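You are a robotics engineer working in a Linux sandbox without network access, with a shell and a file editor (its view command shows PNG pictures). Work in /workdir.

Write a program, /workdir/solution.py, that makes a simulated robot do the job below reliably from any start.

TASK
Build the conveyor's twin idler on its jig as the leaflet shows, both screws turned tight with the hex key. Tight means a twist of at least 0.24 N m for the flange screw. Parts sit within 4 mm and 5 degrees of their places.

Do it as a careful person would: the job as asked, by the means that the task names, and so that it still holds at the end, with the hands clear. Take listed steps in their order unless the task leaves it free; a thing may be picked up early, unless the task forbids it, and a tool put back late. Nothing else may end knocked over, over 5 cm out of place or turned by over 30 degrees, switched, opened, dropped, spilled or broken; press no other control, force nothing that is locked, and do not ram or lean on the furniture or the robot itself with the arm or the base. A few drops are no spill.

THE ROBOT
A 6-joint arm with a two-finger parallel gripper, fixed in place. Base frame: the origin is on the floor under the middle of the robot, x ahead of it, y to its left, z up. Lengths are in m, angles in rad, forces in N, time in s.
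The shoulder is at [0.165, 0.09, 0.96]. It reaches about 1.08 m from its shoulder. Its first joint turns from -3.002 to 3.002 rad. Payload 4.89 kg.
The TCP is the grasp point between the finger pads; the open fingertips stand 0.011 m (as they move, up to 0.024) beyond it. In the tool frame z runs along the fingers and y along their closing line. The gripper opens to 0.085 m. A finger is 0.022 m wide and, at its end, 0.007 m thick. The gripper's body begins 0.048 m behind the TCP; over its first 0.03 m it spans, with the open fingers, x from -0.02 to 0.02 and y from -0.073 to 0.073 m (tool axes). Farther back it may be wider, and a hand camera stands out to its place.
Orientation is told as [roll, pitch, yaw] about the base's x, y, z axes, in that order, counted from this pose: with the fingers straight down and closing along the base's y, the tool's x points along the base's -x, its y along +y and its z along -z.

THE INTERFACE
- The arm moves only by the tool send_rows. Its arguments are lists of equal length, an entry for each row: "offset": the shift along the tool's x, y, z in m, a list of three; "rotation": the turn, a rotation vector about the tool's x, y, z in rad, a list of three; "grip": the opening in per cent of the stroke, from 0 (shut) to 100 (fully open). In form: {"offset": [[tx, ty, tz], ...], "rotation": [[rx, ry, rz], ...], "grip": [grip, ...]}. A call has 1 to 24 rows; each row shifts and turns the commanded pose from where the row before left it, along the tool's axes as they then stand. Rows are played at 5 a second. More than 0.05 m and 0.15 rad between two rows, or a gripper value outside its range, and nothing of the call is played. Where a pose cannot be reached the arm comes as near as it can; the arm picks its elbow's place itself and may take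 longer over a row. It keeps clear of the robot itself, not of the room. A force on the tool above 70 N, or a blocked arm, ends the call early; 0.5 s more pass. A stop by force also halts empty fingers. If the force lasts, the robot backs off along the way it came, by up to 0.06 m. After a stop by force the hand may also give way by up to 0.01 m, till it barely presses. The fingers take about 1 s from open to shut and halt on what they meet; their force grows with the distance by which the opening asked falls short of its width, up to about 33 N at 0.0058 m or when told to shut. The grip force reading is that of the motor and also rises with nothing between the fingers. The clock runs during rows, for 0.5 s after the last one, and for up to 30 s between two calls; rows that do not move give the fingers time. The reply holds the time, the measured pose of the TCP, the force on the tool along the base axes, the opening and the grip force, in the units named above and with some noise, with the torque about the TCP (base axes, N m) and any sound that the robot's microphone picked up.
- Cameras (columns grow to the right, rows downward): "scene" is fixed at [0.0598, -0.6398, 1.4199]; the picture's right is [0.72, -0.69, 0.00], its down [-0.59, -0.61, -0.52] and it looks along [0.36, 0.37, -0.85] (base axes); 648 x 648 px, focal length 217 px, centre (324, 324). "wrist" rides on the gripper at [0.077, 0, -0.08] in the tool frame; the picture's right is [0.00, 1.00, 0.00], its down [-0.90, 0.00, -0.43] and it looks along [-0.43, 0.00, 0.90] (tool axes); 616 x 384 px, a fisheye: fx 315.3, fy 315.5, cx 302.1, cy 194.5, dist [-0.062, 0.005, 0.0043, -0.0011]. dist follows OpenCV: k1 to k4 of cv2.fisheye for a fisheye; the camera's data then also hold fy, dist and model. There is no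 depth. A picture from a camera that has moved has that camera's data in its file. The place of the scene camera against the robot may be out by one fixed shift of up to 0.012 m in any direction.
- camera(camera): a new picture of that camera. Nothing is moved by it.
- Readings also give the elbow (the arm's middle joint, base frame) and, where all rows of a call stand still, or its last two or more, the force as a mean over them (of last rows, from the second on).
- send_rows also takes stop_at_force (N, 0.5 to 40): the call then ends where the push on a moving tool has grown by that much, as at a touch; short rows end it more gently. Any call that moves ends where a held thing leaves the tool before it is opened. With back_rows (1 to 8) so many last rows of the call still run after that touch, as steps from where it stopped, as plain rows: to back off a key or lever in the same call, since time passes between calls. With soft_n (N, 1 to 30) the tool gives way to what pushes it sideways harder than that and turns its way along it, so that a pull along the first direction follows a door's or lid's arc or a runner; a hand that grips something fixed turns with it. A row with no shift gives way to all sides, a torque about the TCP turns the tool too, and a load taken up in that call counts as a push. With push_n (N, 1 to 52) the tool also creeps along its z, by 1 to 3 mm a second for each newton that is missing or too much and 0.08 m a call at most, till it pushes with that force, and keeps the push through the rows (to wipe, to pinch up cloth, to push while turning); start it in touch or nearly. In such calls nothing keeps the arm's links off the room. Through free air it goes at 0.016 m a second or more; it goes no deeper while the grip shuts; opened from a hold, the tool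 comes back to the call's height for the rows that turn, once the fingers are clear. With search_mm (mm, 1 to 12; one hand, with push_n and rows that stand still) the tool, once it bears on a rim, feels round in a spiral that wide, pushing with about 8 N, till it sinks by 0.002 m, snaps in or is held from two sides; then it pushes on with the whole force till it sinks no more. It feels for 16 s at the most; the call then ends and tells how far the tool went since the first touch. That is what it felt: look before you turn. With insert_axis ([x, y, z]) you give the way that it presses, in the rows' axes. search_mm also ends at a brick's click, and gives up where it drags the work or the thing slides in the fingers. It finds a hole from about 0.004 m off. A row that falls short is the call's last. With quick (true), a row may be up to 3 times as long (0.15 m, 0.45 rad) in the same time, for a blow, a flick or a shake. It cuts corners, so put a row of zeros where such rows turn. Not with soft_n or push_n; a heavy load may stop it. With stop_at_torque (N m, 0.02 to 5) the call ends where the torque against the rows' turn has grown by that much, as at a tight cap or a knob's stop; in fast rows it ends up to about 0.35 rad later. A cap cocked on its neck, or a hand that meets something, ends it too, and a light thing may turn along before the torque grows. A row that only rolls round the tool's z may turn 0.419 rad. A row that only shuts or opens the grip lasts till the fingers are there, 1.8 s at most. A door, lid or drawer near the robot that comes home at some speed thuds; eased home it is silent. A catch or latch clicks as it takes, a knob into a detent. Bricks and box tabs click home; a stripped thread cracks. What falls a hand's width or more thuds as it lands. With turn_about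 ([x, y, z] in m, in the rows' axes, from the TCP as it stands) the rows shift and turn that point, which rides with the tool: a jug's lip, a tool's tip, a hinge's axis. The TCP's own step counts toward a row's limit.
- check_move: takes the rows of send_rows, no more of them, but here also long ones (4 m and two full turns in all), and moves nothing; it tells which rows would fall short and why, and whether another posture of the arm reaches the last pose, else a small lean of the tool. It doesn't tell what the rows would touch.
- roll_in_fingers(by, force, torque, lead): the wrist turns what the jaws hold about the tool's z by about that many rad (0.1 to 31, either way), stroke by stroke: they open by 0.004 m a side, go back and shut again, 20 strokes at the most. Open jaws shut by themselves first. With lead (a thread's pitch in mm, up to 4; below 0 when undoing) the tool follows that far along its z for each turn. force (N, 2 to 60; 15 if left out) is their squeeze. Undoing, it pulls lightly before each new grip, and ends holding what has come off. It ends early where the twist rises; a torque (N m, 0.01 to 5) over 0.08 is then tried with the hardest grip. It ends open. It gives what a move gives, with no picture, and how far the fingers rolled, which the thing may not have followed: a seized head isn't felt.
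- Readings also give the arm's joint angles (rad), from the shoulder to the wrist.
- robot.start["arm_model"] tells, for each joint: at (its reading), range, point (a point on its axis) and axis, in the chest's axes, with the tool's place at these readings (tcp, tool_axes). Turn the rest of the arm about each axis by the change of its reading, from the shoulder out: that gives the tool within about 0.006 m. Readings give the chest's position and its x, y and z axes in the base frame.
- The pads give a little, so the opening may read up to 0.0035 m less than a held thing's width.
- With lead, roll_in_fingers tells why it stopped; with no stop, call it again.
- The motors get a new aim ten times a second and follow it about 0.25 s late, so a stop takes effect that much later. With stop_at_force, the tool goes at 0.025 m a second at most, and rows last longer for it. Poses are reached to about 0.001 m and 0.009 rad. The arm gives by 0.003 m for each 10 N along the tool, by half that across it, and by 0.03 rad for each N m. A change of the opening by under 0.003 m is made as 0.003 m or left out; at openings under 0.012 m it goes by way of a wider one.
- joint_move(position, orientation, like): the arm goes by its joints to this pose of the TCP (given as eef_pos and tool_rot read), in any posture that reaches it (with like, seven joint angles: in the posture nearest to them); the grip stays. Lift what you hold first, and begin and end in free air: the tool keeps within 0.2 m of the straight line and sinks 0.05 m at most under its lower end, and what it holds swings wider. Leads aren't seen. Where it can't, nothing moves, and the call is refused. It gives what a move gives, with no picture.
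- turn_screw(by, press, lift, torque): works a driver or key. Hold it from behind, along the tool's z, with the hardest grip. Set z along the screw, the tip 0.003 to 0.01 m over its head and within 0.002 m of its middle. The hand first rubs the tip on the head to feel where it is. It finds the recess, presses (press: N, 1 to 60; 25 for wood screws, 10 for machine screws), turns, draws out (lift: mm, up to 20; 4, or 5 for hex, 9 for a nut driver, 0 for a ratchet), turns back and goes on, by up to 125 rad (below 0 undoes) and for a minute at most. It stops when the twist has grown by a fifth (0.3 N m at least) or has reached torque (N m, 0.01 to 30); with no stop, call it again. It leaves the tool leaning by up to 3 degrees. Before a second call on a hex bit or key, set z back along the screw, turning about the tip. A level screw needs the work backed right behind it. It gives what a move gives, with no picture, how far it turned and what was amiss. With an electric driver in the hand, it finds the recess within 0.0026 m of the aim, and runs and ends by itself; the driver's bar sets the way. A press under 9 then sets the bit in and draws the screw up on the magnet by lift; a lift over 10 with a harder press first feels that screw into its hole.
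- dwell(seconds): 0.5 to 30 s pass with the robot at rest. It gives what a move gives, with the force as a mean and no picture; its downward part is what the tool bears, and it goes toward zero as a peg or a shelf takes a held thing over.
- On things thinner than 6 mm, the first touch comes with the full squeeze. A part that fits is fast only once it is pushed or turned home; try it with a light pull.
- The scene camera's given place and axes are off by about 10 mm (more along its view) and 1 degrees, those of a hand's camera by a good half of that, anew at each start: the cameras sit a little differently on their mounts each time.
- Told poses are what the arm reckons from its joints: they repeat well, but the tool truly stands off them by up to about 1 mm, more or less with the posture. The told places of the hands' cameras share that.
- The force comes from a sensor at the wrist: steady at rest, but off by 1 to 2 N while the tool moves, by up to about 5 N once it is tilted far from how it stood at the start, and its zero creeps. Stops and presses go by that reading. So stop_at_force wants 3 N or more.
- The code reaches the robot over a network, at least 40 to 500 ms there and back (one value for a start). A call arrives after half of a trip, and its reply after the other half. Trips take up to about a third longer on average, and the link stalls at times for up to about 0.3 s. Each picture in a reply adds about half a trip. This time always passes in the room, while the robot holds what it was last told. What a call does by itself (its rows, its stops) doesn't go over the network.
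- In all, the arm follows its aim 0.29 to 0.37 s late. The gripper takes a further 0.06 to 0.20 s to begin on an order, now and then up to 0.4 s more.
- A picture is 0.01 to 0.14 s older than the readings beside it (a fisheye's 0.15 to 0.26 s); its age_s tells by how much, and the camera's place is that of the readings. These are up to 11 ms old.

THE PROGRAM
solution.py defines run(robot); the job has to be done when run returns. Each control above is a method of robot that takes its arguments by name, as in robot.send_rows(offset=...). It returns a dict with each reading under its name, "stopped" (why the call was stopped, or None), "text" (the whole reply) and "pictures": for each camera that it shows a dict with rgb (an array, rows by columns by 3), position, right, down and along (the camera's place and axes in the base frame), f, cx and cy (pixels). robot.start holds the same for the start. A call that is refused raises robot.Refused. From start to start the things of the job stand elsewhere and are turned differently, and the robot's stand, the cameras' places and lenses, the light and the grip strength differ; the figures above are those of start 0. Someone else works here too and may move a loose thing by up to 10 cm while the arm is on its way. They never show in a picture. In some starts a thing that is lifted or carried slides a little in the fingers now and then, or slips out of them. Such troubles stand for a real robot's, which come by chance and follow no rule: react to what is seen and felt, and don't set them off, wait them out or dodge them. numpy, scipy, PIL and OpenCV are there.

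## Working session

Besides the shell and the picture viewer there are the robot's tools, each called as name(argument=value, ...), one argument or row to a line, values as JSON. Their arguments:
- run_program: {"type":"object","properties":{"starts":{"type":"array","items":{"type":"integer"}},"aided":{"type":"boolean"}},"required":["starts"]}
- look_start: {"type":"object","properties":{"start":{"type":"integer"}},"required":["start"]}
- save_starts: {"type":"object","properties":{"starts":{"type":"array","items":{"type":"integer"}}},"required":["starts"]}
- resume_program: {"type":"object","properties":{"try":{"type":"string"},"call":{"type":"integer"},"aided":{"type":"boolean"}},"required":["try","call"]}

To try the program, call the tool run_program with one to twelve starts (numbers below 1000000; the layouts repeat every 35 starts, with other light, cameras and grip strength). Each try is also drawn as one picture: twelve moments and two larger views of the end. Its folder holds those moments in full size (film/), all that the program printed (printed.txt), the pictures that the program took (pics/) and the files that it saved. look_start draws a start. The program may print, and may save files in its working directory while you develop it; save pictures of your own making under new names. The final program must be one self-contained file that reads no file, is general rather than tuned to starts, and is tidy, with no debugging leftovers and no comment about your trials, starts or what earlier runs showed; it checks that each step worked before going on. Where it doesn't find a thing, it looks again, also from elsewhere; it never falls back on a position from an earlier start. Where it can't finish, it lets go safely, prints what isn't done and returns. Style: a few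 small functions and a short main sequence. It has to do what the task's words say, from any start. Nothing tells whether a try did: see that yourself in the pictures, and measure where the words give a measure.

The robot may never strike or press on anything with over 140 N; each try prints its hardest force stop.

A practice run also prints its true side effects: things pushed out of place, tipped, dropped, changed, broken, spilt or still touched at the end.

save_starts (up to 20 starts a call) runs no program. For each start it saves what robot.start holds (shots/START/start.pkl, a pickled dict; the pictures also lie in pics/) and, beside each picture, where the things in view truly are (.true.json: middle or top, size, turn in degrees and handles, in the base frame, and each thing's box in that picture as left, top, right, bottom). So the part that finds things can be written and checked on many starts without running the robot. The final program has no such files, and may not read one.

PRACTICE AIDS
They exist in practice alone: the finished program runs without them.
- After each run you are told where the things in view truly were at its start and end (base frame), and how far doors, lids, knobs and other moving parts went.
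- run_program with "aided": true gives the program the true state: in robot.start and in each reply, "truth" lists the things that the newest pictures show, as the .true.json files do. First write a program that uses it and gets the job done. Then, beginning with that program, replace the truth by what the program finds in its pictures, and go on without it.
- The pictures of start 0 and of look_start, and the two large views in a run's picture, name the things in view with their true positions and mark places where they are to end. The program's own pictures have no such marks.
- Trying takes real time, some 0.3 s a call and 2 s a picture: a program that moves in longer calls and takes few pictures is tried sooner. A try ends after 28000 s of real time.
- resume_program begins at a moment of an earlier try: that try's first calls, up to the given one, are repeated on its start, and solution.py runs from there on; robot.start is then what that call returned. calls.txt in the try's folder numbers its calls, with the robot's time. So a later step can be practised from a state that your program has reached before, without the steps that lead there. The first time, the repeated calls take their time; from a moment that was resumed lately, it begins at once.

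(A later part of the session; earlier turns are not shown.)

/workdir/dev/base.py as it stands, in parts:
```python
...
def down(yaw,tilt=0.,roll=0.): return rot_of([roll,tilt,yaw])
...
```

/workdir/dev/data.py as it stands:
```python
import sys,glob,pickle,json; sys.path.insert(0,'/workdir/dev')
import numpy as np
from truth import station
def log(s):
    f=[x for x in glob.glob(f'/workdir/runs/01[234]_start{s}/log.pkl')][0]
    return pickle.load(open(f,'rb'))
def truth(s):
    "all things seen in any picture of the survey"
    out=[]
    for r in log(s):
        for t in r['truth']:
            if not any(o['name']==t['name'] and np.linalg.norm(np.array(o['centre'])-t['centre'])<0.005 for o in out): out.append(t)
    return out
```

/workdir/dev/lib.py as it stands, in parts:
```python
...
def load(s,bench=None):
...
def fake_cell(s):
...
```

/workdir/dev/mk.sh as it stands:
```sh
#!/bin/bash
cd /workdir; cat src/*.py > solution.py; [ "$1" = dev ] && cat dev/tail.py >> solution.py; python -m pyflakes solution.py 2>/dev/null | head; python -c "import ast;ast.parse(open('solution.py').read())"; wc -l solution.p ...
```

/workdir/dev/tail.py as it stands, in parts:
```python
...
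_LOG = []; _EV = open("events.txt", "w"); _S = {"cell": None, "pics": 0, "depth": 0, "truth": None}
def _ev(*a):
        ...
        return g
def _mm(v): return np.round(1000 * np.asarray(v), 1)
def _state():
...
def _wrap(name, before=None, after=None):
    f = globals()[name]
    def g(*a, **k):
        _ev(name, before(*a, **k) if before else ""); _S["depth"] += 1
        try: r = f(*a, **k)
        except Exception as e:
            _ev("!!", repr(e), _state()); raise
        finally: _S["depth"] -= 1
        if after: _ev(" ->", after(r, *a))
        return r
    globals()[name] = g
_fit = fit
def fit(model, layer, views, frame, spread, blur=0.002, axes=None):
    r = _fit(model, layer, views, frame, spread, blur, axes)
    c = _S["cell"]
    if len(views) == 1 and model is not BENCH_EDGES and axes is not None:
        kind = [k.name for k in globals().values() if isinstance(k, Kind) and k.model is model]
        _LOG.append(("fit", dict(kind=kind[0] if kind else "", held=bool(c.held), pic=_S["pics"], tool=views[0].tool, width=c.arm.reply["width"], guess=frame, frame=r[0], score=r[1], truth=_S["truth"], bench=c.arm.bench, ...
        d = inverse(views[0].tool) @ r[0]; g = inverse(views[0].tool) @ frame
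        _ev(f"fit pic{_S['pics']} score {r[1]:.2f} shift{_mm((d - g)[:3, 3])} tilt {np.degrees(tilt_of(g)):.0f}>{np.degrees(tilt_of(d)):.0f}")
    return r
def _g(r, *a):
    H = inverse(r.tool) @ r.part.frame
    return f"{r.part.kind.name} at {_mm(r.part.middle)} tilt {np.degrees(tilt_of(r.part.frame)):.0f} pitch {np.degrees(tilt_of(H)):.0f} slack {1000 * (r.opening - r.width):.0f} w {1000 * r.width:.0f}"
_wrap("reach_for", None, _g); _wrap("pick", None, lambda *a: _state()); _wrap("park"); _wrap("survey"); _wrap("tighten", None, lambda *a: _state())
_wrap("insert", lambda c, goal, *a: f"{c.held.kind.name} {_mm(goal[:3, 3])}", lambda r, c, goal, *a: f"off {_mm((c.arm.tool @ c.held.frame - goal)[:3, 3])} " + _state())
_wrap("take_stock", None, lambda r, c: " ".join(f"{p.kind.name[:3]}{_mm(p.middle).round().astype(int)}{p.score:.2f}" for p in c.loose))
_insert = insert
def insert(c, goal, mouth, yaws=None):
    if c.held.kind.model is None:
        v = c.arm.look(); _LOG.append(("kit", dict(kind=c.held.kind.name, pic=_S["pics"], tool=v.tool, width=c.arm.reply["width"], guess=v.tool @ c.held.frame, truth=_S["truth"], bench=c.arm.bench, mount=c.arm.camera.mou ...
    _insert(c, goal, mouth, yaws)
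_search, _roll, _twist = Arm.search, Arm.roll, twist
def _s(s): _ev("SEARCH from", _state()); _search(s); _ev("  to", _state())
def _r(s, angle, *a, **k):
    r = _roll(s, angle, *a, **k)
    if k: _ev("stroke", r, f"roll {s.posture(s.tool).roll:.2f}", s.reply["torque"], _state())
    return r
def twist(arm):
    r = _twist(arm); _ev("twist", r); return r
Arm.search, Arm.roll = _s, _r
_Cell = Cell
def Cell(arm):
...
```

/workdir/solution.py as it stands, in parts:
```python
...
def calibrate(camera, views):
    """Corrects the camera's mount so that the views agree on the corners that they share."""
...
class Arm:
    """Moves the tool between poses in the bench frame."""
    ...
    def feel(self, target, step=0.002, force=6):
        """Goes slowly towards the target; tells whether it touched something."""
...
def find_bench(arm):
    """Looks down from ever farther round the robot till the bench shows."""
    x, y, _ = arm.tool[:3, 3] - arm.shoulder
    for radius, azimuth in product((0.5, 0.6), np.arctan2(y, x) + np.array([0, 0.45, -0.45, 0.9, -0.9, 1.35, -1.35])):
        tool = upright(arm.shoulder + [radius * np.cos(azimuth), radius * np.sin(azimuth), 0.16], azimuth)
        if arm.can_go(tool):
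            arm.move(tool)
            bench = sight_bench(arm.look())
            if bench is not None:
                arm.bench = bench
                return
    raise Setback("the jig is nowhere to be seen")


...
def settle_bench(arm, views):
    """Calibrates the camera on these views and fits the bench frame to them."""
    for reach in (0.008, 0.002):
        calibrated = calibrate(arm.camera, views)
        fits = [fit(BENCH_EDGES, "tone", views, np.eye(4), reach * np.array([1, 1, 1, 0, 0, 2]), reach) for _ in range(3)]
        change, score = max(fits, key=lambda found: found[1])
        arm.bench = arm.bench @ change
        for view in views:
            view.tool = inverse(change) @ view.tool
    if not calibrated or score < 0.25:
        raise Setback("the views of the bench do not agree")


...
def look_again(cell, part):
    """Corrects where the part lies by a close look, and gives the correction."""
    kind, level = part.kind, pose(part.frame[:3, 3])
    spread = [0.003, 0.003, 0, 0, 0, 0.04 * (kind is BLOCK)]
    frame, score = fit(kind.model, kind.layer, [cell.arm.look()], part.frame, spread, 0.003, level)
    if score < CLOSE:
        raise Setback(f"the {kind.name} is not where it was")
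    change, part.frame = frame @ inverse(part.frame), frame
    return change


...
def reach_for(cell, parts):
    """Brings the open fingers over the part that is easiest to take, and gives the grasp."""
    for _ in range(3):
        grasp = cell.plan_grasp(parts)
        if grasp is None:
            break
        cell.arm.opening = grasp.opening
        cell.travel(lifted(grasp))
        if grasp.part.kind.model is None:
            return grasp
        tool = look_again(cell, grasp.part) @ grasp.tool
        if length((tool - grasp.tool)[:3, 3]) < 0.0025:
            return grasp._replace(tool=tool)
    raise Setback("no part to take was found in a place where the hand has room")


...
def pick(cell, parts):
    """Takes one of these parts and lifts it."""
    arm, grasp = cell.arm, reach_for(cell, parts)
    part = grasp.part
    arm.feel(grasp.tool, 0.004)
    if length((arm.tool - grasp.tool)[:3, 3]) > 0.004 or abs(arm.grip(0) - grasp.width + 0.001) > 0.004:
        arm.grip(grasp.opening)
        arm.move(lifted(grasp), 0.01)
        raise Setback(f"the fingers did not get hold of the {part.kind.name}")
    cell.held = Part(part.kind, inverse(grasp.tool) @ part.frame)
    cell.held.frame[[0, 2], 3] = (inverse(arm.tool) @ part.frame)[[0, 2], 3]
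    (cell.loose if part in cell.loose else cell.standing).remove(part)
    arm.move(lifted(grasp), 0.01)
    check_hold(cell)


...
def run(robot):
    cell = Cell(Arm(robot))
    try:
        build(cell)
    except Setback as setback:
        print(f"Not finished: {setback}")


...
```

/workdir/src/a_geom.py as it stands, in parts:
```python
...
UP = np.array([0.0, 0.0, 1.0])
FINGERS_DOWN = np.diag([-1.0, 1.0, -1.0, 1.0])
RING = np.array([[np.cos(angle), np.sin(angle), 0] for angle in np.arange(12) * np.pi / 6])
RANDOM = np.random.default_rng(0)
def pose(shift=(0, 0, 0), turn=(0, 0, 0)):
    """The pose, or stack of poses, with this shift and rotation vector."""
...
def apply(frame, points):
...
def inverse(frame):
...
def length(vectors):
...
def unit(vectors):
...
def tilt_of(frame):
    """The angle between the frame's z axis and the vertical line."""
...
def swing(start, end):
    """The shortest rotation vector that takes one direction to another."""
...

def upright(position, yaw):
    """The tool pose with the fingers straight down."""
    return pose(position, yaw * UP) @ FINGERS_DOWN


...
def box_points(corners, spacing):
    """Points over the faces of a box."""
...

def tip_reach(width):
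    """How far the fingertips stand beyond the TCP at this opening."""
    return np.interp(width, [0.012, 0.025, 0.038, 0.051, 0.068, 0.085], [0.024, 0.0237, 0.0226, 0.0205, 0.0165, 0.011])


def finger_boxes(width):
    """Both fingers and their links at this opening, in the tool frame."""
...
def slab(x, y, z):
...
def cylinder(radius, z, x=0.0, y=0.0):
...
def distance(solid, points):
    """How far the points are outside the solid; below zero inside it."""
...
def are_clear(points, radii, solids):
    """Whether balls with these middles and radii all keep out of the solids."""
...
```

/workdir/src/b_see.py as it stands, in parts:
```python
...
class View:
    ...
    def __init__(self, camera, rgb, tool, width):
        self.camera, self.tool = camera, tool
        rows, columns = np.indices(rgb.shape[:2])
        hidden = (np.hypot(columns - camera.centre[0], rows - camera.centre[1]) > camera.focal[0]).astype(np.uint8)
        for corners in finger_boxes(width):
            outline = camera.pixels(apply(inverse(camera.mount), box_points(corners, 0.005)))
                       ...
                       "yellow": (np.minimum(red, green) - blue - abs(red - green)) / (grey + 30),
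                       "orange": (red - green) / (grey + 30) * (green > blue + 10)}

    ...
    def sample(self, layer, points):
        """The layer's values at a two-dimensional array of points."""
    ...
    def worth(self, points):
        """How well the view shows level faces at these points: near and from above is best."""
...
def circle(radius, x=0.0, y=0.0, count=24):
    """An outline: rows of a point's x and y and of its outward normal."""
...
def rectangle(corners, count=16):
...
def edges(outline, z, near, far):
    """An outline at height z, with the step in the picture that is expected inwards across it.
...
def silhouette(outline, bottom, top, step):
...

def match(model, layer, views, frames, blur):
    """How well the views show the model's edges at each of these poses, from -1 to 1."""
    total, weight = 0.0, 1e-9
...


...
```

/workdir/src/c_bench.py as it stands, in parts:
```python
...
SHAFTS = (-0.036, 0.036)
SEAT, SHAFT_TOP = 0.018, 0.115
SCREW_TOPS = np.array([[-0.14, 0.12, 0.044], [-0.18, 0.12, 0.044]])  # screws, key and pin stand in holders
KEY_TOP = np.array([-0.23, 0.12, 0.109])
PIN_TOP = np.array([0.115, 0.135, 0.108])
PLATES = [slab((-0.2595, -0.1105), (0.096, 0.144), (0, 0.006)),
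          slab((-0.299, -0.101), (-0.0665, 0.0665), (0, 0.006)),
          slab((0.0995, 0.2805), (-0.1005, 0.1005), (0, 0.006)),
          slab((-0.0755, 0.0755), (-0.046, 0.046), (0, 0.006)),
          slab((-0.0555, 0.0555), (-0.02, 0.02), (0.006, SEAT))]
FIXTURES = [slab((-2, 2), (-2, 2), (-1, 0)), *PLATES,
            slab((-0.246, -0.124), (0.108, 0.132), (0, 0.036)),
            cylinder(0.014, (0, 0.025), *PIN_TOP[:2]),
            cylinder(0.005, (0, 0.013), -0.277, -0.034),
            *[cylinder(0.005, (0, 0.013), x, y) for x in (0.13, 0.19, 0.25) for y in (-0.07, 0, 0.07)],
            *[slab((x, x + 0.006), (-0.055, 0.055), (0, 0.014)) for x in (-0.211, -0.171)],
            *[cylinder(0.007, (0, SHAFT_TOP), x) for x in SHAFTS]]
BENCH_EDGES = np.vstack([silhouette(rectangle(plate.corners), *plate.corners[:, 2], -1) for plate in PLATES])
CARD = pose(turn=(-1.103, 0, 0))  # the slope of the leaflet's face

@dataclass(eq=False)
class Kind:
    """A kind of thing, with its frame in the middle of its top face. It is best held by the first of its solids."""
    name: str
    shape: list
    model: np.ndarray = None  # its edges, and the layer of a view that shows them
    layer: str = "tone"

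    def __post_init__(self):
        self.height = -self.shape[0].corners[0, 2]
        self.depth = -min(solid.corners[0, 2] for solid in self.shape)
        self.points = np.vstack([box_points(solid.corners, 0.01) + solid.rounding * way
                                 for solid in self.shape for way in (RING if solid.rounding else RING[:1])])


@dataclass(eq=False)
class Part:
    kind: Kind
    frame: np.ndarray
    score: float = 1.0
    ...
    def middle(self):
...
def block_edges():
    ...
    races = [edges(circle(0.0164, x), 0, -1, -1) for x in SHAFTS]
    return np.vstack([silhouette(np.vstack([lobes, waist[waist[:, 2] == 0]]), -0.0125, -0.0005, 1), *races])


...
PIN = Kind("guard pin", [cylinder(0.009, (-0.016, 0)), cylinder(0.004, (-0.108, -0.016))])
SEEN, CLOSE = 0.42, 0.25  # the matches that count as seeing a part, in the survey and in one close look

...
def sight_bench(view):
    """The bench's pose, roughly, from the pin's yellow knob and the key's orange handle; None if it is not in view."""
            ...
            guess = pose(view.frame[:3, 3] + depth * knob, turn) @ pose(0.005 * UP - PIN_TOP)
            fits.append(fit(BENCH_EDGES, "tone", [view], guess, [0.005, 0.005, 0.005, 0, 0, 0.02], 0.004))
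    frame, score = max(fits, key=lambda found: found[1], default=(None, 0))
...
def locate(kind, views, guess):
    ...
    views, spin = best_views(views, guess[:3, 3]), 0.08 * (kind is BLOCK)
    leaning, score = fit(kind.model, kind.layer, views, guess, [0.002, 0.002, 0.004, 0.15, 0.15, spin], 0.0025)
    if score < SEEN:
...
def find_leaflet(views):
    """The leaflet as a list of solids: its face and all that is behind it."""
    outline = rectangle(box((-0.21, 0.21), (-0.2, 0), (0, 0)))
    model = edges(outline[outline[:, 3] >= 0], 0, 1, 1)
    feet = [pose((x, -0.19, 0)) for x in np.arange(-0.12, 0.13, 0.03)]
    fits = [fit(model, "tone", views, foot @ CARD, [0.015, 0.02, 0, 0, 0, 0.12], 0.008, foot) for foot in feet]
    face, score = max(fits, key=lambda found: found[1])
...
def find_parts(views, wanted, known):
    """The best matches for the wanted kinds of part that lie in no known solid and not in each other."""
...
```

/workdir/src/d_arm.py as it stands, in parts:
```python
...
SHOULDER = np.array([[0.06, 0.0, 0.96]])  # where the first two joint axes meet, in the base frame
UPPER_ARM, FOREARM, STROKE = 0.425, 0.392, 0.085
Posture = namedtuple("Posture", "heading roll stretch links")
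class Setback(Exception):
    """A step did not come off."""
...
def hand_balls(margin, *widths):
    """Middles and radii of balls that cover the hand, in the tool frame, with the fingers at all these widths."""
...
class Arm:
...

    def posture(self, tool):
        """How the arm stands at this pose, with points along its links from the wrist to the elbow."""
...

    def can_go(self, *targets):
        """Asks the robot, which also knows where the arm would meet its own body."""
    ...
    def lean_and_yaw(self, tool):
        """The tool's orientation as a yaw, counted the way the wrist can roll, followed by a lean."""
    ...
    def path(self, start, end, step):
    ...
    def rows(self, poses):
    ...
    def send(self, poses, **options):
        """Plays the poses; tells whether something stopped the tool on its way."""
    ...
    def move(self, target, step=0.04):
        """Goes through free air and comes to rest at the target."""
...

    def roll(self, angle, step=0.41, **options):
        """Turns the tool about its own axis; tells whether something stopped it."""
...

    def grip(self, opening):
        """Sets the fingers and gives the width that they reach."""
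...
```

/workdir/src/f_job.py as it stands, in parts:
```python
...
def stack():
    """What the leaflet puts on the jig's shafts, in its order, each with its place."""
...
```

```bash
cd /workdir && cp -r src src_v1
python - <<'E'
p='src/b_see.py'; s=open(p).read()
s=s.replace('''                       "orange": (red - green) / (grey + 30) * (green > blue + 10)}''','''                       "orange": (red - green) / (grey + 30) * (green > blue + 10),
                       "dark": -np.log(np.minimum(np.minimum(red, green), blue) + 10) / 2}''')
a=s.index("def match(")
s=s[:a]+'''class Edges:
    """The model of a thing that lies more or less flat: level outlines in one layer of the views."""

    def __init__(self, layer, *rows):
        self.layer, self.rows, self.signed = layer, np.vstack(rows), True

    def seen_from(self, eye):
        """The points of the edges, their normals, and the steps that are expected across them."""
        points, normals, (near, far) = self.rows[:, :3], self.rows[:, 3:6], self.rows[:, 6:].T
        return points, normals, far + (near - far) * np.clip(0.5 + 4 * (unit(eye - points) * normals).sum(1), 0, 1)


def rim_of(solid, eye):
    """Points all round the solid's outer edge as it is seen from the eye, and their normals."""
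    sight = unit(solid.corners.mean(0) - eye)
    ways = circle(1, count=36)[:, :2] @ pose(turn=swing(UP, sight))[:3, :2].T
    corners = np.where(ways > 0, *solid.corners[::-1]) + solid.rounding * unit(ways * (1 - UP))
    sides = corners - np.roll(corners, 1, 0)
    normals = np.cross(sides, sight)
    ends = np.cumsum(length(normals))
    along = np.arange(0.001, ends[-1], 0.002)
    side = np.searchsorted(ends, along)
    return corners[side] - sides[side] * ((ends[side] - along) / length(normals[side]))[:, None], unit(normals[side])


class Contour:
    """The model of a thing in any pose: its outer edge. Unless it is signed, it may be darker or paler than the ground."""

    def __init__(self, shape, signed):
        self.layer, self.shape, self.signed = "dark", shape, signed

    def seen_from(self, eye):
        points, normals = np.hstack([rim_of(solid, eye) for solid in self.shape])
        beside = points + 0.001 * normals
        rays = beside[:, None] + unit(beside - eye)[:, None] * np.linspace(-0.1, 0.1, 101)[:, None]
        free = np.all([distance(solid, rays).min(1) > 0 for solid in self.shape], 0)
        return points[free], normals[free], np.ones(free.sum())


def match(model, views, frames, blur):
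    """How well the views show the model's edges at each of these poses, from -1 to 1."""
    total, weight, mean = 0.0, 1e-9, frames.mean(0)
    for view in views:
        points, normals, expected = model.seen_from((inverse(mean) @ view.frame)[:3, 3])
        inner, outer = (view.sample(model.layer, apply(frames, points + way * normals)) for way in (-blur, blur))
        step = inner - outer if model.signed else abs(inner - outer)
        expected = expected * view.worth(apply(mean, points)) * (np.isfinite(step).mean(0) > 0.5)
        total += np.nan_to_num(step / (0.15 + abs(step))) @ expected
        weight += abs(expected).sum()
    return total / weight


def fit(model, views, frame, spread, blur=0.002, axes=None, rounds=14):
    """The pose near `frame` at which the model matches best, and that match.

    `spread` tells how far to search along and round the axes of the frame, or of the pose `axes`.
    """
    axes = frame if axes is None else axes
    rest, mean, covariance = inverse(axes) @ frame, np.zeros(6), np.diag(np.square(spread))
    for blur in np.geomspace(blur, 0.0009, 14)[:rounds]:
        steps = RANDOM.multivariate_normal(mean, covariance, 100)
        scores = match(model, views, axes @ pose(steps[:, :3], steps[:, 3:]) @ rest, blur)
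        best = steps[np.argsort(-scores)[:14]]
        covariance = 0.25 * covariance + 0.75 * (best - mean).T @ (best - mean) / len(best)
        mean = best.mean(0)
    frame = axes @ pose(mean[:3], mean[3:]) @ rest
    return frame, match(model, views, frame[None], max(blur, 0.0013))[0]
'''
open(p,'w').write(s)

p='src/c_bench.py'; s=open(p).read()
s=s.replace('BENCH_EDGES = np.vstack([silhouette(rectangle(plate.corners), *plate.corners[:, 2], -1) for plate in PLATES])','BENCH_EDGES = Edges("tone", *[silhouette(rectangle(plate.corners), *plate.corners[:, 2], -1) for plate in PLATES])')
a=s.index("@dataclass(eq=False)\nclass Kind"); b=s.index("@dataclass(eq=False)\nclass Part")
s=s[:a]+'''@dataclass(eq=False)
class Kind:
    """A kind of thing, with its frame in the middle of its top face. It is best held by the first of its solids."""
    name: str
    shape: list
    edges: Edges = None  # how it shows when it lies flat; the kit, which stands in holders, has none
    colour: str = None  # the layer of a view in which it stands out; pale things have none
    rest: float = 0.0  # its tilt when it is laid on the bench
    gaps: tuple = (0.0007, 0.0025, 0.0045, 0.007)  # how far the fingertips may end above the bottom of what they hold

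    def __post_init__(self):
        self.height = -self.shape[0].corners[0, 2]
        self.depth = -min(solid.corners[0, 2] for solid in self.shape)
        self.contour = Contour(self.shape, signed=self.colour is not None)
        self.points = np.vstack([box_points(solid.corners, 0.01) + solid.rounding * way
                                 for solid in self.shape for way in (RING if solid.rounding else RING[:1])])


'''+s[b:]
a=s.index("    return np.vstack([silhouette(np.vstack([lobes"); b=s.index("SEEN, CLOSE =")
s=s[:a]+'''    return Edges("blue", silhouette(np.vstack([lobes, waist[waist[:, 2] == 0]]), -0.0125, -0.0005, 1), *races)


def white_ring_edges(bore, rim, far_step, *more):
    return Edges("tone", edges(circle(bore), 0, -1, 0), edges(circle(bore), -0.0015, 0, -1),
                 edges(circle(rim), -0.001, 1, far_step), *more)


BLOCK = Kind("bearing block",
             [slab(SHAFTS, (-0.011, 0.011), (-0.014, 0)), *[cylinder(0.021, (-0.014, 0), x) for x in SHAFTS]],
             block_edges(), "blue")
PULLEY = Kind("pulley", [cylinder(0.0175, (-0.013, 0))],
              white_ring_edges(0.0081, 0.0166, 0.5, edges(circle(0.0166), -0.011, 0.4, 0)))
LONG = Kind("long spacer", [cylinder(0.012, (-0.02, 0))], white_ring_edges(0.0075, 0.0119, 1))
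SHORT = Kind("short spacer", [cylinder(0.012, (-0.009, 0))],
             Edges("tone", silhouette(circle(0.0121), -0.008, -0.0005, -1), edges(circle(0.007), -0.0075, 0, 0.7)), "dark")
SCREW = Kind("flange screw",
             [cylinder(0.006, (-0.006, 0)), cylinder(0.0105, (-0.008, -0.006)), cylinder(0.004, (-0.02, -0.008))],
             colour="dark", rest=1.08, gaps=(-0.003, 0.0007))
KEY = Kind("hex key", [slab((-0.035, 0.035), (-0.008, 0.008), (-0.016, 0)), cylinder(0.003, (-0.105, -0.016))],
           colour="orange", rest=1.57, gaps=(-0.014, -0.005, 0.0007))
PIN = Kind("guard pin", [cylinder(0.009, (-0.016, 0)), cylinder(0.004, (-0.108, -0.016))],
           colour="yellow", rest=1.52, gaps=(-0.003, 0.0007))
'''+s[b:]
s=s.replace('fit(BENCH_EDGES, "tone", ','fit(BENCH_EDGES, ').replace("fit(kind.model, kind.layer, ","fit(kind.edges, ")
s=s.replace("model = edges(outline[outline[:, 3] >= 0], 0, 1, 1)",'model = Edges("tone", edges(outline[outline[:, 3] >= 0], 0, 1, 1))').replace('fit(model, "tone", views,','fit(model, views,')
open(p,'w').write(s)

p='src/d_arm.py'; s=open(p).read()
a=s.index("    def posture(self, tool):"); b=s.index("    def can_go(")
s=s[:a]+'''    def posture(self, tools):
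        """How the arm stands at this pose or these poses, with points along its links from the wrist to the elbow."""
        shoulder, wrist = self.shoulder, tools[..., :3, 3] - 0.242 * tools[..., :3, 2]
        x, y, _ = np.moveaxis(wrist - shoulder, -1, 0)
        heading = np.arctan2(y, x) - np.arcsin(np.minimum(1, 0.134 / np.hypot(x, y)))
        side = np.stack([-np.sin(heading), np.cos(heading), 0 * heading], -1)
        out = unit(np.cross(tools[..., :3, 2], side))
        joints = [wrist, wrist - 0.1 * out, wrist - 0.1 * out - 0.134 * side]
        stretch, way = length(joints[2] - shoulder), unit(joints[2] - shoulder)
        along = ((UPPER_ARM ** 2 - FOREARM ** 2 + stretch ** 2) / (2 * stretch))[..., None]
        joints.append(shoulder + along * way + np.sqrt(np.maximum(0, UPPER_ARM ** 2 - along ** 2)) * np.cross(way, side))
        roll = np.arctan2((out * tools[..., :3, 1]).sum(-1), -(out * tools[..., :3, 0]).sum(-1))
        return Posture(heading, roll, stretch, np.linspace(joints[:-1], joints[1:], 9))

    def can_stand(self, tools):
        _, roll, stretch, _ = self.posture(tools)
        return (0.22 < stretch) & (stretch < 0.81) & (abs(roll) < 2.98) & (-tools[..., 2, 2] > np.cos(MOST_LEAN + 0.01))

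    def rolled(self, tool, roll):
        """The pose turned about its own axis so that the wrist's last joint stands at this angle."""
        return tool @ pose(turn=(roll - self.posture(tool).roll) * UP)

'''+s[b:]
s=s.replace("UPPER_ARM, FOREARM, STROKE = 0.425, 0.392, 0.085","UPPER_ARM, FOREARM, STROKE, MOST_LEAN = 0.425, 0.392, 0.085, 0.95")
a=s.index("    def roll(self"); b=s.index("    def grip(")
s=s[:a]+'''    def roll(self, angle, step, about, **options):
        """Turns the tool clockwise about a vertical through a point of the tool frame; tells whether it was stopped."""
        turns = pose(about, np.outer(np.linspace(0, angle, int(abs(angle) / step) + 2), -self.tool[2, :3]))
        return self.send(turns @ pose(-about), **options)

    def rest(self, seconds):
        self.reply = self.robot.dwell(seconds=seconds)

'''+s[b:]
open(p,'w').write(s)
E
cat > src/e_cell.py <<'E'


# ------------------------------------------------------------------------------------------ planning

FITS = ((0.004, 0.015, 0.0), (0.002, 0.012, 0.25), (0.0007, 0.007, 0.7))  # room round the fingers, slack, cost
LIFT, SLACK = 0.035, 0.009
SQUARE = 0.15  # a thing that is held more askew than this is set down and taken again
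Grasp = namedtuple("Grasp", "part tool width opening")


def raised(tool, by):
    return pose(np.multiply.outer(by, UP)) @ tool


def hoisted(tool, height):
    """The tool raised till it is at least this high."""
    return raised(tool, np.maximum(0, height - tool[2, 3]))


def lifted(grasp):
    axis = grasp.part.frame[:3, 2]
    return pose(LIFT * (axis if axis[2] > 0.8 else UP)) @ grasp.tool


def pinching(yaw, pitch, corner, width):
    """Tool poses whose fingertips have their lower corner at this (x, z) of a frame that is turned by the yaw."""
    return (upright((0, 0, 0), yaw[:, None] * UP) @ pose(corner[:, :1] * RING[0] - corner[:, 1:] * UP, np.outer(pitch, RING[3]))
            @ pose(np.outer(np.where(pitch < 0, -0.011, 0.011), RING[0]) - tip_reach(width) * UP))


def holds(part, solid, quarter):
    """Ways to hold the part by this solid, across its y or, a quarter turn on, across its x: width, poses, costs.

    Straight holds on much of the solid's height are cheap.
    """
    size = np.ptp(solid.corners, axis=0)
    width, height = size[1 - quarter] + 2 * solid.rounding, size[2]
    yaws = np.linspace(0, 2 * np.pi, 48 if solid.rounding else 2, endpoint=False) + quarter * np.pi / 2
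    grid = np.meshgrid(yaws, np.linspace(-1.6, 1.6, 33), (-0.004, 0, 0.003, 0.006, 0.011), part.kind.gaps)
    yaw, pitch, aside, gap = np.reshape(grid, (4, -1))
    tools = pinching(yaw, pitch, np.c_[np.where(pitch < 0, aside, -aside), gap - height / 2], width)
    x, _, z = np.moveaxis(apply(inverse(tools), np.outer(np.linspace(-0.5, 0.5, 15), height * UP)), -1, 0)
    covered = ((abs(x) < 0.0095) & (z < tip_reach(width) - 0.0005)).mean(1)
    costs = np.where(covered > 0.25, 2.5 * (1 - covered) + 10 * abs(x.mean(1)) + 10 * gap, np.inf)
    ends = pose(solid.corners.mean(0), [(0, 0, 0), (np.pi, 0, 0)])
    tools = np.vstack(ends[:, None] @ tools)
    askew = np.arccos(np.clip(-tools[:, 2, 2], -1, 1))
    return width, part.frame @ tools, np.tile(costs, 2) + askew + 0.6 * (askew > SQUARE) + 1.5 * (askew > MOST_LEAN)


class Cell:
    """What is known of the bench and of the thing in the hand, and the free ways between them."""

    def __init__(self, arm):
        self.arm, self.views, self.leaflet, self.held = arm, [], [], None
        self.loose, self.kit, self.built = [], list(HOLDERS), []  # on the bench, in its holder, on the jig

    def solids(self, without=None):
        things = [part for part in self.loose + self.kit + self.built if part is not without]
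        return FIXTURES + self.leaflet + [solid for part in things for solid in part.solids]

    def has_room(self, tools, margin, *widths):
        """Whether the arm can stand at all these poses without touching anything."""
        solids, (points, radii) = self.solids(), hand_balls(margin, *widths)
        return all(self.arm.can_stand(tool) and are_clear(apply(tool, points), radii, solids)
                   and are_clear(self.arm.posture(tool).links, 0.055 + margin, solids) for tool in tools)

    def can_carry(self, load, tools, margin, without=None):
        points, solids = apply(load.frame, load.kind.points), self.solids(without)
        return all(are_clear(apply(tool, points), margin, solids) for tool in tools)

    def route(self, target):
        """The stops of a way to the target: up, across at the lowest free height, and down. None if there is none."""
        arm = self.arm
        widths = np.linspace(0, round(max(arm.opening, arm.reply["width"]), 3), 3)
        for margin, height in product((0.008, 0.003), np.arange(0.08, 0.4, 0.02)):
            stops = [hoisted(arm.tool, height), hoisted(target, height), target]
            way = raised(arm.path(*stops[:2], 0.015)[1:], -0.008)
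            if self.has_room(way, margin, *widths) and (not self.held or self.can_carry(self.held, way, margin)):
                return stops if arm.can_go(*stops) else None
        return None

    def travel(self, target):
        self.follow(self.route(target))

    def follow(self, stops):
        if stops is None:
            raise Setback("there is no free way for the arm")
        for stop, step in zip(stops, (0.03, 0.04, 0.02)):
            if not np.allclose(stop, self.arm.tool, atol=0.0015):
                self.arm.move(stop, step)

    def grasps(self, parts):
        """All grasps on these parts that are within reach, cheapest first, each with the room that it asks for."""
        options = []
        for part in parts:
            homeward = unit(self.arm.shoulder - part.middle)
            for (k, solid), quarter in product(enumerate(part.kind.shape), (0, 1)):
                if quarter and (solid.rounding or part.kind is BLOCK) or k and part.kind in (KEY, PIN):
                    continue
                width, tools, costs = holds(part, solid, quarter)
                costs += 1.2 * (k > 0 or quarter) + 0.5 * length(tools[:, :2, 2]) - 0.1 * tools[:, :3, 0] @ homeward
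                above = apply(tools, box_points(finger_boxes(width)[0], 1))[..., 2].min(1) > 0
                for i in np.flatnonzero(np.isfinite(costs) & above & self.arm.can_stand(tools)):
                    options += [(costs[i] + extra, room, Grasp(part, tools[i], width, width + slack))
                                for room, slack, extra in FITS]
        return [option[1:] for option in sorted(options, key=lambda option: option[0])]

    def plan_grasp(self, parts):
        """The cheapest grasp on any of these parts that has room, also on the way in and out; None if none has."""
        for margin, grasp in self.grasps(parts):
            part, tool, width, opening = grasp
            if not self.has_room([tool], margin, opening, width + 0.001):
                continue
            way_out = hoisted(lifted(grasp), np.array([0, 0.08, 0.1, 0.12, 0.14, 0.16]))
            if (self.has_room(way_out, margin, opening)
                    and self.can_carry(Part(part.kind, inverse(tool) @ part.frame), way_out, 0.001, part)
                    and self.arm.can_go(way_out[-1], way_out[0], tool)):
                return grasp
        return None

    def nearest_first(self, tools):
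        now = self.arm.lean_and_yaw(self.arm.tool)
        return sorted(tools, key=lambda tool: length(self.arm.lean_and_yaw(tool) - now))

    def can_let_go(self, tool):
        width = round(self.arm.reply["width"], 3)
        way_out = raised(tool, np.array([0, 0.02, 0.04]))
        return self.has_room(way_out, 0.002, width + SLACK, width) and self.arm.can_go(way_out[-1], tool)

    def plan_placing(self, goal, yaws):
        """The tool pose that takes the held thing nearest to its goal, and how far above the goal that is."""
        tools = self.nearest_first(goal @ pose(turn=np.outer(yaws, UP)) @ inverse(self.held.frame))
        for short, tool in product((0, *np.arange(0.002, 0.025, 0.002)), tools):
            if self.can_let_go(raised(tool, short + 0.002)):
                return raised(tool, short), short
        return None, None

    def plan_parking(self):
        """A tool pose that sets the held thing down on the bare bench, as near as can be to how it is best taken."""
        held, others = self.held, self.solids()[1:]
        askew = np.arctan2(held.frame[0, 2], -held.frame[2, 2])
        lean = np.clip(np.copysign(held.kind.rest, askew) - askew, -MOST_LEAN, MOST_LEAN)
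        tools = upright((0, 0, 0), np.outer(np.arange(12) * np.pi / 6, UP)) @ pose(turn=-lean * RING[3]) @ pose(-held.middle)
        tools = sorted(self.nearest_first(tools), key=lambda tool: -round((tool @ held.frame)[1, 2], 1))
        spots = [(x, y, 0) for x in np.arange(-0.3, 0.31, 0.02) for y in np.arange(-0.15, 0.16, 0.02)]
        for spot, tool in product(sorted(spots, key=lambda spot: np.hypot(spot[0], spot[1] - 0.13)), tools):
            points = apply(pose(spot) @ tool @ held.frame, held.kind.points)
            drop = -points[:, 2].min() * UP
            if points[:, 1].max() < 0.18 and are_clear(points + drop, 0.015, others):
                if self.can_let_go(pose(spot + drop + 0.006 * UP) @ tool):
                    return pose(spot + drop) @ tool
        raise Setback(f"there is no room to set the {held.kind.name} down")
E
python - <<'E'
p='/workdir/src/c_bench.py'; s=open(p).read()
s=s.replace("SEEN, CLOSE =",'''HOLDERS = [*[Part(SCREW, pose(top)) for top in SCREW_TOPS], Part(KEY, pose(KEY_TOP, np.pi / 2 * UP)), Part(PIN, pose(PIN_TOP))]
SEEN, CLOSE =''')
open(p,'w').write(s)
p='/workdir/src/a_geom.py'; s=open(p).read()
s=s.replace('''def upright(position, yaw):
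    """The tool pose with the fingers straight down."""
    return pose(position, yaw * UP) @ FINGERS_DOWN''','''def upright(position, yaw):
    """The tool pose, or stack of poses, with the fingers straight down."""
    return pose(position, np.multiply.outer(yaw, UP)) @ FINGERS_DOWN''')
s=s.replace("def tip_reach","def tip_reach").replace("\n\n\n\nSolid","\n\n\nSolid")
open(p,'w').write(s)
p='/workdir/src/e_cell.py'; s=open(p).read()
s=s.replace("upright((0, 0, 0), yaw[:, None] * UP)","upright((0, 0, 0), yaw)").replace("upright((0, 0, 0), np.outer(np.arange(12) * np.pi / 6, UP))","upright((0, 0, 0), np.arange(12) * np.pi / 6)")
open(p,'w').write(s)
E
cd dev; cat > t_plan.py <<'E'
from lib import *
for s in range(int(sys.argv[1]),35,2):
    c=fake_cell(s); t0=time.time(); out=[]
    for k in [BLOCK,PULLEY,PULLEY,SHORT,SHORT,PULLEY,PULLEY,LONG,LONG,PULLEY,PULLEY,BLOCK,SCREW,SCREW,KEY,PIN]:
        g=c.plan_grasp([p for p in c.loose+c.kit if p.kind is k])
        if g is None:
            p=[p for p in c.loose if p.kind is k][0]; d=p.middle-c.arm.shoulder
            out.append(f'NONE {k.name[:5]} {p.middle.round(3)} t{np.degrees(tilt_of(p.frame)):.0f} r{np.hypot(*d[:2]):.2f}'); c.loose.remove(p); continue
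        H=inverse(g.tool)@g.part.frame; pitch=np.degrees(tilt_of(H)); sl=round((g.opening-g.width)*1000)
        tips=apply(inverse(H),np.array([[x,0,tip_reach(g.width)] for x in (-0.011,0.011)])); gap=(tips[:,2].min()+k.height)*1000; dx=Part(k,H).middle[0]*1000
        if pitch>10 or sl<12 or gap>3 or g.width>0.04 or abs(dx)>3 or (s==0 and not k.edges): out.append(f'{k.name[:3]}{"-LOBE"*int(g.width>0.04)}:p{pitch:.0f}s{sl}g{gap:.0f}x{dx:.0f}')
        (c.loose if g.part in c.loose else c.kit).remove(g.part)
    print(s,f'{time.time()-t0:.0f}s',' '.join(out),flush=True)
E
export OMP_NUM_THREADS=1; (timeout 560 python t_plan.py 0 > /tmp/p0 2>&1 &); timeout 560 python t_plan.py 1 > /tmp/p1 2>&1; sleep 5; sort -n /tmp/p0 /tmp/p1 | cut -c1-150
```

```text
0 12s sho:p6s15g1x5 pul:p6s15g1x4 pul:p17s15g1x6 fla:p0s15g1x0 fla:p0s15g1x0 hex:p0s15g-14x0 gua:p0s15g-3x-0
1 10s pul:p11s15g1x7 bea-LOBE:p0s15g1x-36
2 12s pul:p0s15g1x-8 lon:p40s15g2x4 pul:p11s15g1x7 pul:p23s15g3x7
3 10s sho:p23s12g1x7 bea-LOBE:p0s15g1x35
4 9s pul:p23s15g2x7
5 7s sho:p0s15g1x-5 lon:p0s15g1x-5 lon:p17s15g1x5 pul:p0s15g1x-5
6 16s sho:p34s15g1x6 lon:p11s15g2x4 pul:p6s15g1x4 pul:p17s15g1x6
7 13s sho:p29s12g2x7 lon:p0s15g1x-5
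8 10s lon:p11s15g1x3 pul:p23s15g1x-6
9 14s pul:p0s15g1x-8 lon:p23s15g1x5 pul:p6s15g1x4 pul:p29s15g3x6
10 10s sho:p6s12g1x-5 lon:p0s15g1x-5 pul:p17s15g1x1
11 7s sho:p0s15g1x-5 pul:p6s15g1x-4 lon:p17s15g3x6 pul:p23s15g1x6 pul:p23s15g2x7
12 9s lon:p34s15g1x3 lon:p40s15g1x3 pul:p11s15g1x-1 pul:p23s12g1x6
13 8s pul:p0s15g1x-8 lon:p0s15g1x-5 pul:p34s12g3x6
14 15s sho:p0s12g1x-8 lon:p23s12g1x5 pul:p6s15g1x4 pul:p6s15g1x4 bea:p0s7g1x0
15 10s bea:p0s7g1x-0 sho:p0s15g1x-5 pul:p23s15g1x-6 lon:p0s15g1x-5 lon:p11s15g1x-2 pul:p29s15g3x6 pul:p34s12g3x6 bea-LOBE:p0s15g1x-35
16 8s pul:p6s15g1x-4 lon:p0s15g1x-5 pul:p6s15g1x-4 pul:p23s12g3x7
17 16s sho:p6s15g2x5 sho:p17s15g1x7 lon:p0s15g1x-8 pul:p6s15g1x4 pul:p34s12g1x5
18 10s sho:p0s12g1x-5 pul:p6s15g1x4
19 8s pul:p0s15g1x-8 bea-LOBE:p0s15g1x-31
20 8s sho:p17s15g1x7 bea-LOBE:p0s15g1x33
21 9s pul:p0s15g1x-5 lon:p0s15g1x-5 lon:p11s15g1x3 pul:p29s15g3x6
22 8s sho:p11s15g1x7 sho:p29s15g1x7 lon:p46s15g1x4 pul:p0s15g1x-8 pul:p17s15g1x6
23 8s 
24 8s sho:p34s15g3x7 pul:p0s15g1x-5 lon:p0s15g1x-5 lon:p11s15g2x4
25 10s sho:p6s15g1x5 pul:p0s7g1x-0 pul:p17s12g1x6 pul:p23s12g1x6
26 8s sho:p29s12g1x7 pul:p0s15g1x-5 pul:p11s15g1x7
27 13s pul:p6s15g1x4 lon:p0s15g1x-5 pul:p11s15g1x7 pul:p23s15g1x-6
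28 8s 
29 7s pul:p6s15g1x-4 pul:p6s15g1x4 pul:p34s7g1x5
30 7s sho:p0s15g1x-5
31 11s sho:p11s12g1x1 pul:p0s15g1x-8 pul:p23s12g1x6
32 7s lon:p34s15g1x3 pul:p0s15g1x-5 pul:p17s15g1x6
33 8s pul:p0s15g1x-5
34 8s sho:p17s15g1x7 lon:p17s15g2x6 pul:p0s15g1x-8 pul:p17s15g2x-1
```

```bash
cd /workdir && sed -i 's/covered = ((abs(x) < 0.0095)/covered = ((abs(x) < 0.0075)/; s/+ 10 \* abs(x.mean(1))/+ 25 * abs(x.mean(1))/' src/e_cell.py && cat > src/f_job.py <<'E'


# ------------------------------------------------------------------------------------- looking round

def find_bench(arm):
    """Looks down from ever farther round the robot till the bench shows."""
    x, y, _ = arm.tool[:3, 3] - arm.shoulder
    for radius, azimuth in product((0.5, 0.6), np.arctan2(y, x) + np.array([0, 0.45, -0.45, 0.9, -0.9, 1.35, -1.35])):
        tool = upright(arm.shoulder + [radius * np.cos(azimuth), radius * np.sin(azimuth), 0.16], azimuth)
        if arm.can_go(tool):
            arm.move(tool)
            bench = sight_bench(arm.look())
            if bench is not None:
                arm.bench = bench
                return
    raise Setback("the jig is nowhere to be seen")


def views_of(cell, targets, spins, least_leans, away):
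    """Views of the targets from this far away, leaning no more than the arm's reach asks."""
    arm, views = cell.arm, []
    arm.opening = STROKE
    for target, spin, least_lean in zip(targets, spins, least_leans):
        out = unit((target - arm.shoulder) * (1 - UP))
        for aside, lean in product((0, 0.3, 0.6), np.arange(least_lean, 0.9, 0.07)):
            tool = (pose(target, lean * np.cross(out, UP) - aside * out)
                    @ upright(away * UP, np.arctan2(out[1], out[0]) + spin))
            if cell.has_room([tool], 0.008, STROKE) and (stops := cell.route(tool)):
                cell.follow(stops)
                views.append(arm.look())
                break
    return views


def survey(cell):
    """Takes views of the whole bench in three rows, each view turned against the one before."""
    xs = np.linspace(-0.35, 0.29, 5)
    targets = np.c_[np.r_[xs, xs[::-1], xs], np.repeat([0.12, -0.02, -0.16], 5), np.zeros(15)]
    cell.views = views_of(cell, targets, 0.7 * (-1) ** np.arange(15), np.repeat([-0.25, 0, 0.3], 5), 0.22)


def settle_bench(arm, views):
    """Calibrates the camera on these views and fits the bench frame to them."""
    for reach in (0.008, 0.002):
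        calibrated = calibrate(arm.camera, views)
        fits = [fit(BENCH_EDGES, views, np.eye(4), reach * np.array([1, 1, 1, 0, 0, 2]), reach) for _ in range(3)]
        change, score = max(fits, key=lambda found: found[1])
        arm.bench = arm.bench @ change
        for view in views:
            view.tool = inverse(change) @ view.tool
    if not calibrated or score < 0.25:
        raise Setback("the views of the bench do not agree")


def take_stock(cell):
    """Finds the leaflet, and all that is still needed and is not in a holder."""
    wanted = [part.kind for part in STACK + HOLDERS]
    for part in cell.built + cell.kit:
        wanted.remove(part.kind)
    cell.leaflet, cell.loose = find_leaflet(cell.views) or cell.leaflet, []
    cell.loose = find_parts(cell.views, wanted, cell.solids())


# ------------------------------------------------------------------------------------------ handling

def look_again(cell, part):
    """Corrects where the part lies by a close look, and gives the correction."""
    kind, level = part.kind, pose(part.frame[:3, 3])
    model = kind.edges if kind.edges and tilt_of(part.frame) < 0.8 else kind.contour
    spread = [0.003, 0.003, 0, 0, 0, 0.04 * (kind is BLOCK or model is kind.contour)]
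    frame, score = fit(model, [cell.arm.look()], part.frame, spread, 0.003, level)
    if score < CLOSE:
        raise Setback(f"the {kind.name} is not where it was")
    change, part.frame = frame @ inverse(part.frame), frame
    return change


def look_in_hand(cell):
    """Corrects how the thing sits between the fingers by a look."""
    arm, held = cell.arm, cell.held
    view, spread = arm.look(), [0.003, 0.0005, 0.003, 0, 0.03, 0]
    frame, score = fit(held.kind.contour, [view], view.tool @ held.frame, spread, 0.002, view.tool @ pose(held.middle))


def reach_for(cell, parts):
    """Brings the open fingers over the part that is easiest to take, and gives the grasp."""
    for _ in range(3):
        grasp = cell.plan_grasp(parts)
        if grasp is None:
            break
        cell.arm.opening = grasp.opening
        cell.travel(lifted(grasp))
        if grasp.part in cell.kit:
            return grasp
        tool = look_again(cell, grasp.part) @ grasp.tool
        if length((tool - grasp.tool)[:3, 3]) < 0.0025:
            return grasp._replace(tool=tool)
    raise Setback("what is needed next was not found in a place where the hand has room")


def check_hold(cell):
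    if cell.arm.reply["width"] < 0.004:
        raise Setback(f"the {cell.held.kind.name} has slipped out of the fingers")


def pick(cell, parts):
    """Takes one of these parts and lifts it."""
    arm, grasp = cell.arm, reach_for(cell, parts)
    part = grasp.part
    (cell.kit if part in cell.kit else cell.loose).remove(part)
    arm.feel(grasp.tool, 0.004)
    if length((arm.tool - grasp.tool)[:3, 3]) > 0.004 or abs(arm.grip(0) - grasp.width + 0.001) > 0.004:
        arm.grip(grasp.opening)
        raise Setback(f"the fingers did not get hold of the {part.kind.name}")
    cell.held = Part(part.kind, inverse(grasp.tool) @ part.frame)
    cell.held.frame[[0, 2], 3] = (inverse(arm.tool) @ part.frame)[[0, 2], 3]
    arm.move(lifted(grasp), 0.01)
    check_hold(cell)


def let_go(cell):
    arm = cell.arm
    arm.grip(arm.reply["width"] + SLACK)
    cell.held = None
    arm.move(raised(arm.tool, 0.04), 0.015)


def park(cell):
    """Sets the held thing down on the bare bench, and gives it as it lies there."""
    arm, tool = cell.arm, cell.plan_parking()
    part = Part(cell.held.kind, tool @ cell.held.frame)
    cell.travel(raised(tool, 0.025))
    check_hold(cell)
    arm.feel(raised(tool, -0.004), force=4)
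    let_go(cell)
    cell.loose.append(part)
    return part


def insert(cell, goal):
    """Lowers the held thing onto its shaft or into its hole, till it is at its goal or the hand can go no deeper."""
    arm, kind = cell.arm, cell.held.kind
    yaws = np.linspace(0, 2 * np.pi, 48 if kind.shape[0].rounding else 2, endpoint=False)
    mouth = max(solid.corners[1, 2] for solid in FIXTURES if distance(solid, goal[:3, 3] * (1 - UP)) < 0.04)
    for look in (True, False):
        tool, short = cell.plan_placing(goal, yaws)
        way_in = mouth + kind.depth - goal[2, 3] - short
        cell.travel(raised(tool, way_in + 0.016))
        check_hold(cell)
        if look:
            look_in_hand(cell)


def build(cell):
    pass


def run(robot):
    cell = Cell(Arm(robot))
    try:
        build(cell)
    except Setback as setback:
        print(f"Not finished: {setback}")
E
python - <<'E'
p='/workdir/src/c_bench.py'; s=open(p).read()
s=s.replace("SEEN, CLOSE =",'''LAYERS = (BLOCK, PULLEY, SHORT, PULLEY, LONG, PULLEY, BLOCK)  # what the leaflet puts on the shafts, in its order
STACK = [Part(kind, pose((x, 0, SEAT + rise))) for kind, rise in zip(LAYERS, np.cumsum([kind.height for kind in LAYERS]))
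         for x in ((0,) if kind is BLOCK else SHAFTS)]
SEEN, CLOSE =''')
open(p,'w').write(s)
p='/workdir/dev/tail.py'; s=open(p).read()
a=s.index("_fit = fit"); b=s.index("_Cell = Cell")
s=s[:a]+'''_fit = fit
def fit(model, views, frame, spread, blur=0.002, axes=None, rounds=14):
    r = _fit(model, views, frame, spread, blur, axes, rounds)
    c = _S["cell"]
    if len(views) == 1 and model is not BENCH_EDGES and axes is not None and rounds == 14:
        kind = [k.name for k in globals().values() if isinstance(k, Kind) and model in (k.edges, k.contour)]
        _LOG.append(("fit", dict(kind=kind[0] if kind else "", held=bool(c.held), pic=_S["pics"], tool=views[0].tool, width=c.arm.reply["width"], guess=frame, frame=r[0], score=r[1], truth=_S["truth"], bench=c.arm.bench, mount=c.arm.camera.mount, contour=isinstance(model, Contour))))
        d = inverse(views[0].tool) @ r[0]; g = inverse(views[0].tool) @ frame
        _ev(f"fit pic{_S['pics']} score {r[1]:.2f} shift{_mm((d - g)[:3, 3])} tilt {np.degrees(tilt_of(g)):.0f}>{np.degrees(tilt_of(d)):.0f}")
    return r
def _g(r, *a):
    H = inverse(r.tool) @ r.part.frame
    return f"{r.part.kind.name} at {_mm(r.part.middle)} tilt {np.degrees(np.arccos(r.part.frame[2, 2].clip(-1, 1))):.0f} pitch {np.degrees(np.arccos(-H[2, 2].clip(-1, 1))):.0f} slack {1000 * (r.opening - r.width):.0f} w {1000 * r.width:.0f}"
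_wrap("reach_for", None, _g); _wrap("pick"); _wrap("park"); _wrap("survey"); _wrap("tighten", None, lambda *a: _state()); _wrap("run_down"); _wrap("free_hand")
_wrap("insert", lambda c, aim, *a: f"{c.held.kind.name} {_mm(aim.frame[:3, 3])}", lambda r, c, aim, *a: f"off {_mm((c.arm.tool @ c.held.frame - aim.frame)[:3, 3])} " + _state())
_wrap("feel_top", None, lambda r, c, aim: f"top of {aim.kind.name} {_mm(r)}")
_wrap("find_stray", lambda c, k: k.name, lambda r, c, k: "none" if r is None else f"{_mm(r.middle)} tilt {np.degrees(np.arccos(r.frame[2, 2].clip(-1, 1))):.0f} score {r.score:.2f}")
_wrap("take_stock", None, lambda r, c: " ".join(f"{p.kind.name[:3]}{_mm(p.middle).round().astype(int)}{p.score:.2f}" for p in c.loose))
_search, _roll, _look = Arm.search, Arm.roll, Arm.look
def _s(s): _ev("SEARCH from", _state()); _search(s); _ev("  to", _state())
def _r(s, angle, *a, **k):
    r = _roll(s, angle, *a, **k)
    _ev("stroke" if k else "roll", round(angle, 2), r, f"roll {s.posture(s.tool).roll:.2f}", s.reply["torque"], _state())
    return r
def _l(s):
    v = _look(s); c = _S["cell"]
    _LOG.append(("view", dict(tag=_S.get("tag", ""), pic=_S["pics"], tool=v.tool, width=s.reply["width"], truth=_S["truth"], bench=s.bench, mount=s.camera.mount, held=c.held and (c.held.kind.name, c.held.frame.copy()))))
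    return v
Arm.search, Arm.roll, Arm.look = _s, _r, _l
'''+s[b:]
s=s.replace("    f = globals()[name]\n","    f = globals().get(name)\n    if f is None: return\n")
s=s.replace("def _mm(v)","np.set_printoptions(suppress=True)\ndef _mm(v)")
open(p,'w').write(s)
E
cat > dev/x8_body.py <<'E'


def build(cell):
    arm = cell.arm
    find_bench(arm); survey(cell); settle_bench(arm, cell.views); take_stock(cell)
    rng = np.random.default_rng(int(abs(arm.bench[0, 3]) * 1e5))
    for kind in (SCREW, SCREW, LONG, PULLEY, SHORT, KEY, PIN):
        try:
            pick(cell, [p for p in cell.loose + cell.kit if p.kind is kind])
            cell.travel(raised(arm.tool, 0.04))
            _S["tag"] = "hand"; arm.look()
            for _ in range(400):
                spot = np.array([rng.uniform(-0.28, 0.25), rng.uniform(-0.08, 0.1), 0])
                if not are_clear(spot + 0.04 * UP, 0.03 if kind.depth < 0.05 else 0.04, cell.solids()[1:]): continue
                lean = rng.uniform(0.3, 0.5) if kind.depth > 0.05 else rng.uniform(0.3, 0.9) if kind is SCREW else 0.92
                tool = upright(spot, rng.uniform(-3.14, 3.14)) @ pose(turn=(0, lean, 0) if kind is not KEY else (lean, 0, 0))
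                if tool[1, 2] > 0.1 and kind.depth > 0.05 and spot[1] < 0 or tool[1, 2] < -0.1 and kind.depth > 0.05 and spot[1] > 0: continue
                low = apply(tool @ cell.held.frame, kind.points)[:, 2].min()
                tool = raised(tool, (0.02 if kind.depth > 0.05 else rng.uniform(0.03, 0.08)) - low)
                if cell.has_room([tool], 0.008, 0.05, 0.02) and cell.can_carry(cell.held, [tool], 0.005) and cell.route(tool): break
            else: raise Setback("no spot")
            cell.travel(tool); arm.grip(arm.reply["width"] + 0.025); arm.rest(1.5)
            cell.held = None; arm.move(hoisted(arm.tool, 0.17))
        except Setback as e:
            _ev("setback", e); cell.held = None; arm.grip(0.05); arm.move(hoisted(arm.tool, 0.17))
    _S["tag"] = "survey"
    survey(cell)
    T = {}
    for x in _LOG:
        if x[0] == "view" and x[1]["tag"] == "survey":
            for t in x[1]["truth"] or []:
                if t["name"] in ("flange screw", "t-handle hex key", "guard pin") or (60 < t["tilt"] < 120 and ("spacer" in t["name"] or "pulley" in t["name"])):
                    p = apply(inverse(arm.bench), np.array([t["centre"]]))[0]
                    if not any(n == t["name"] and length(q - p) < 0.015 for n, q in T.values()): T[len(T)] = (t["name"], p); _ev("stray", t["name"], _mm(p), t["tilt"])
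    for k, (name, p) in T.items():
        if p[2] < -0.01: continue
        _S["tag"] = f"close {k} {name}"
        views_of(cell, [p] * 4, (-2.2, -0.75, 0.75, 2.2), [0] * 4, 0.1)
E
dev/mk.sh dev; cat dev/x8_body.py >> solution.py
```

```text
1089 solution.py
```

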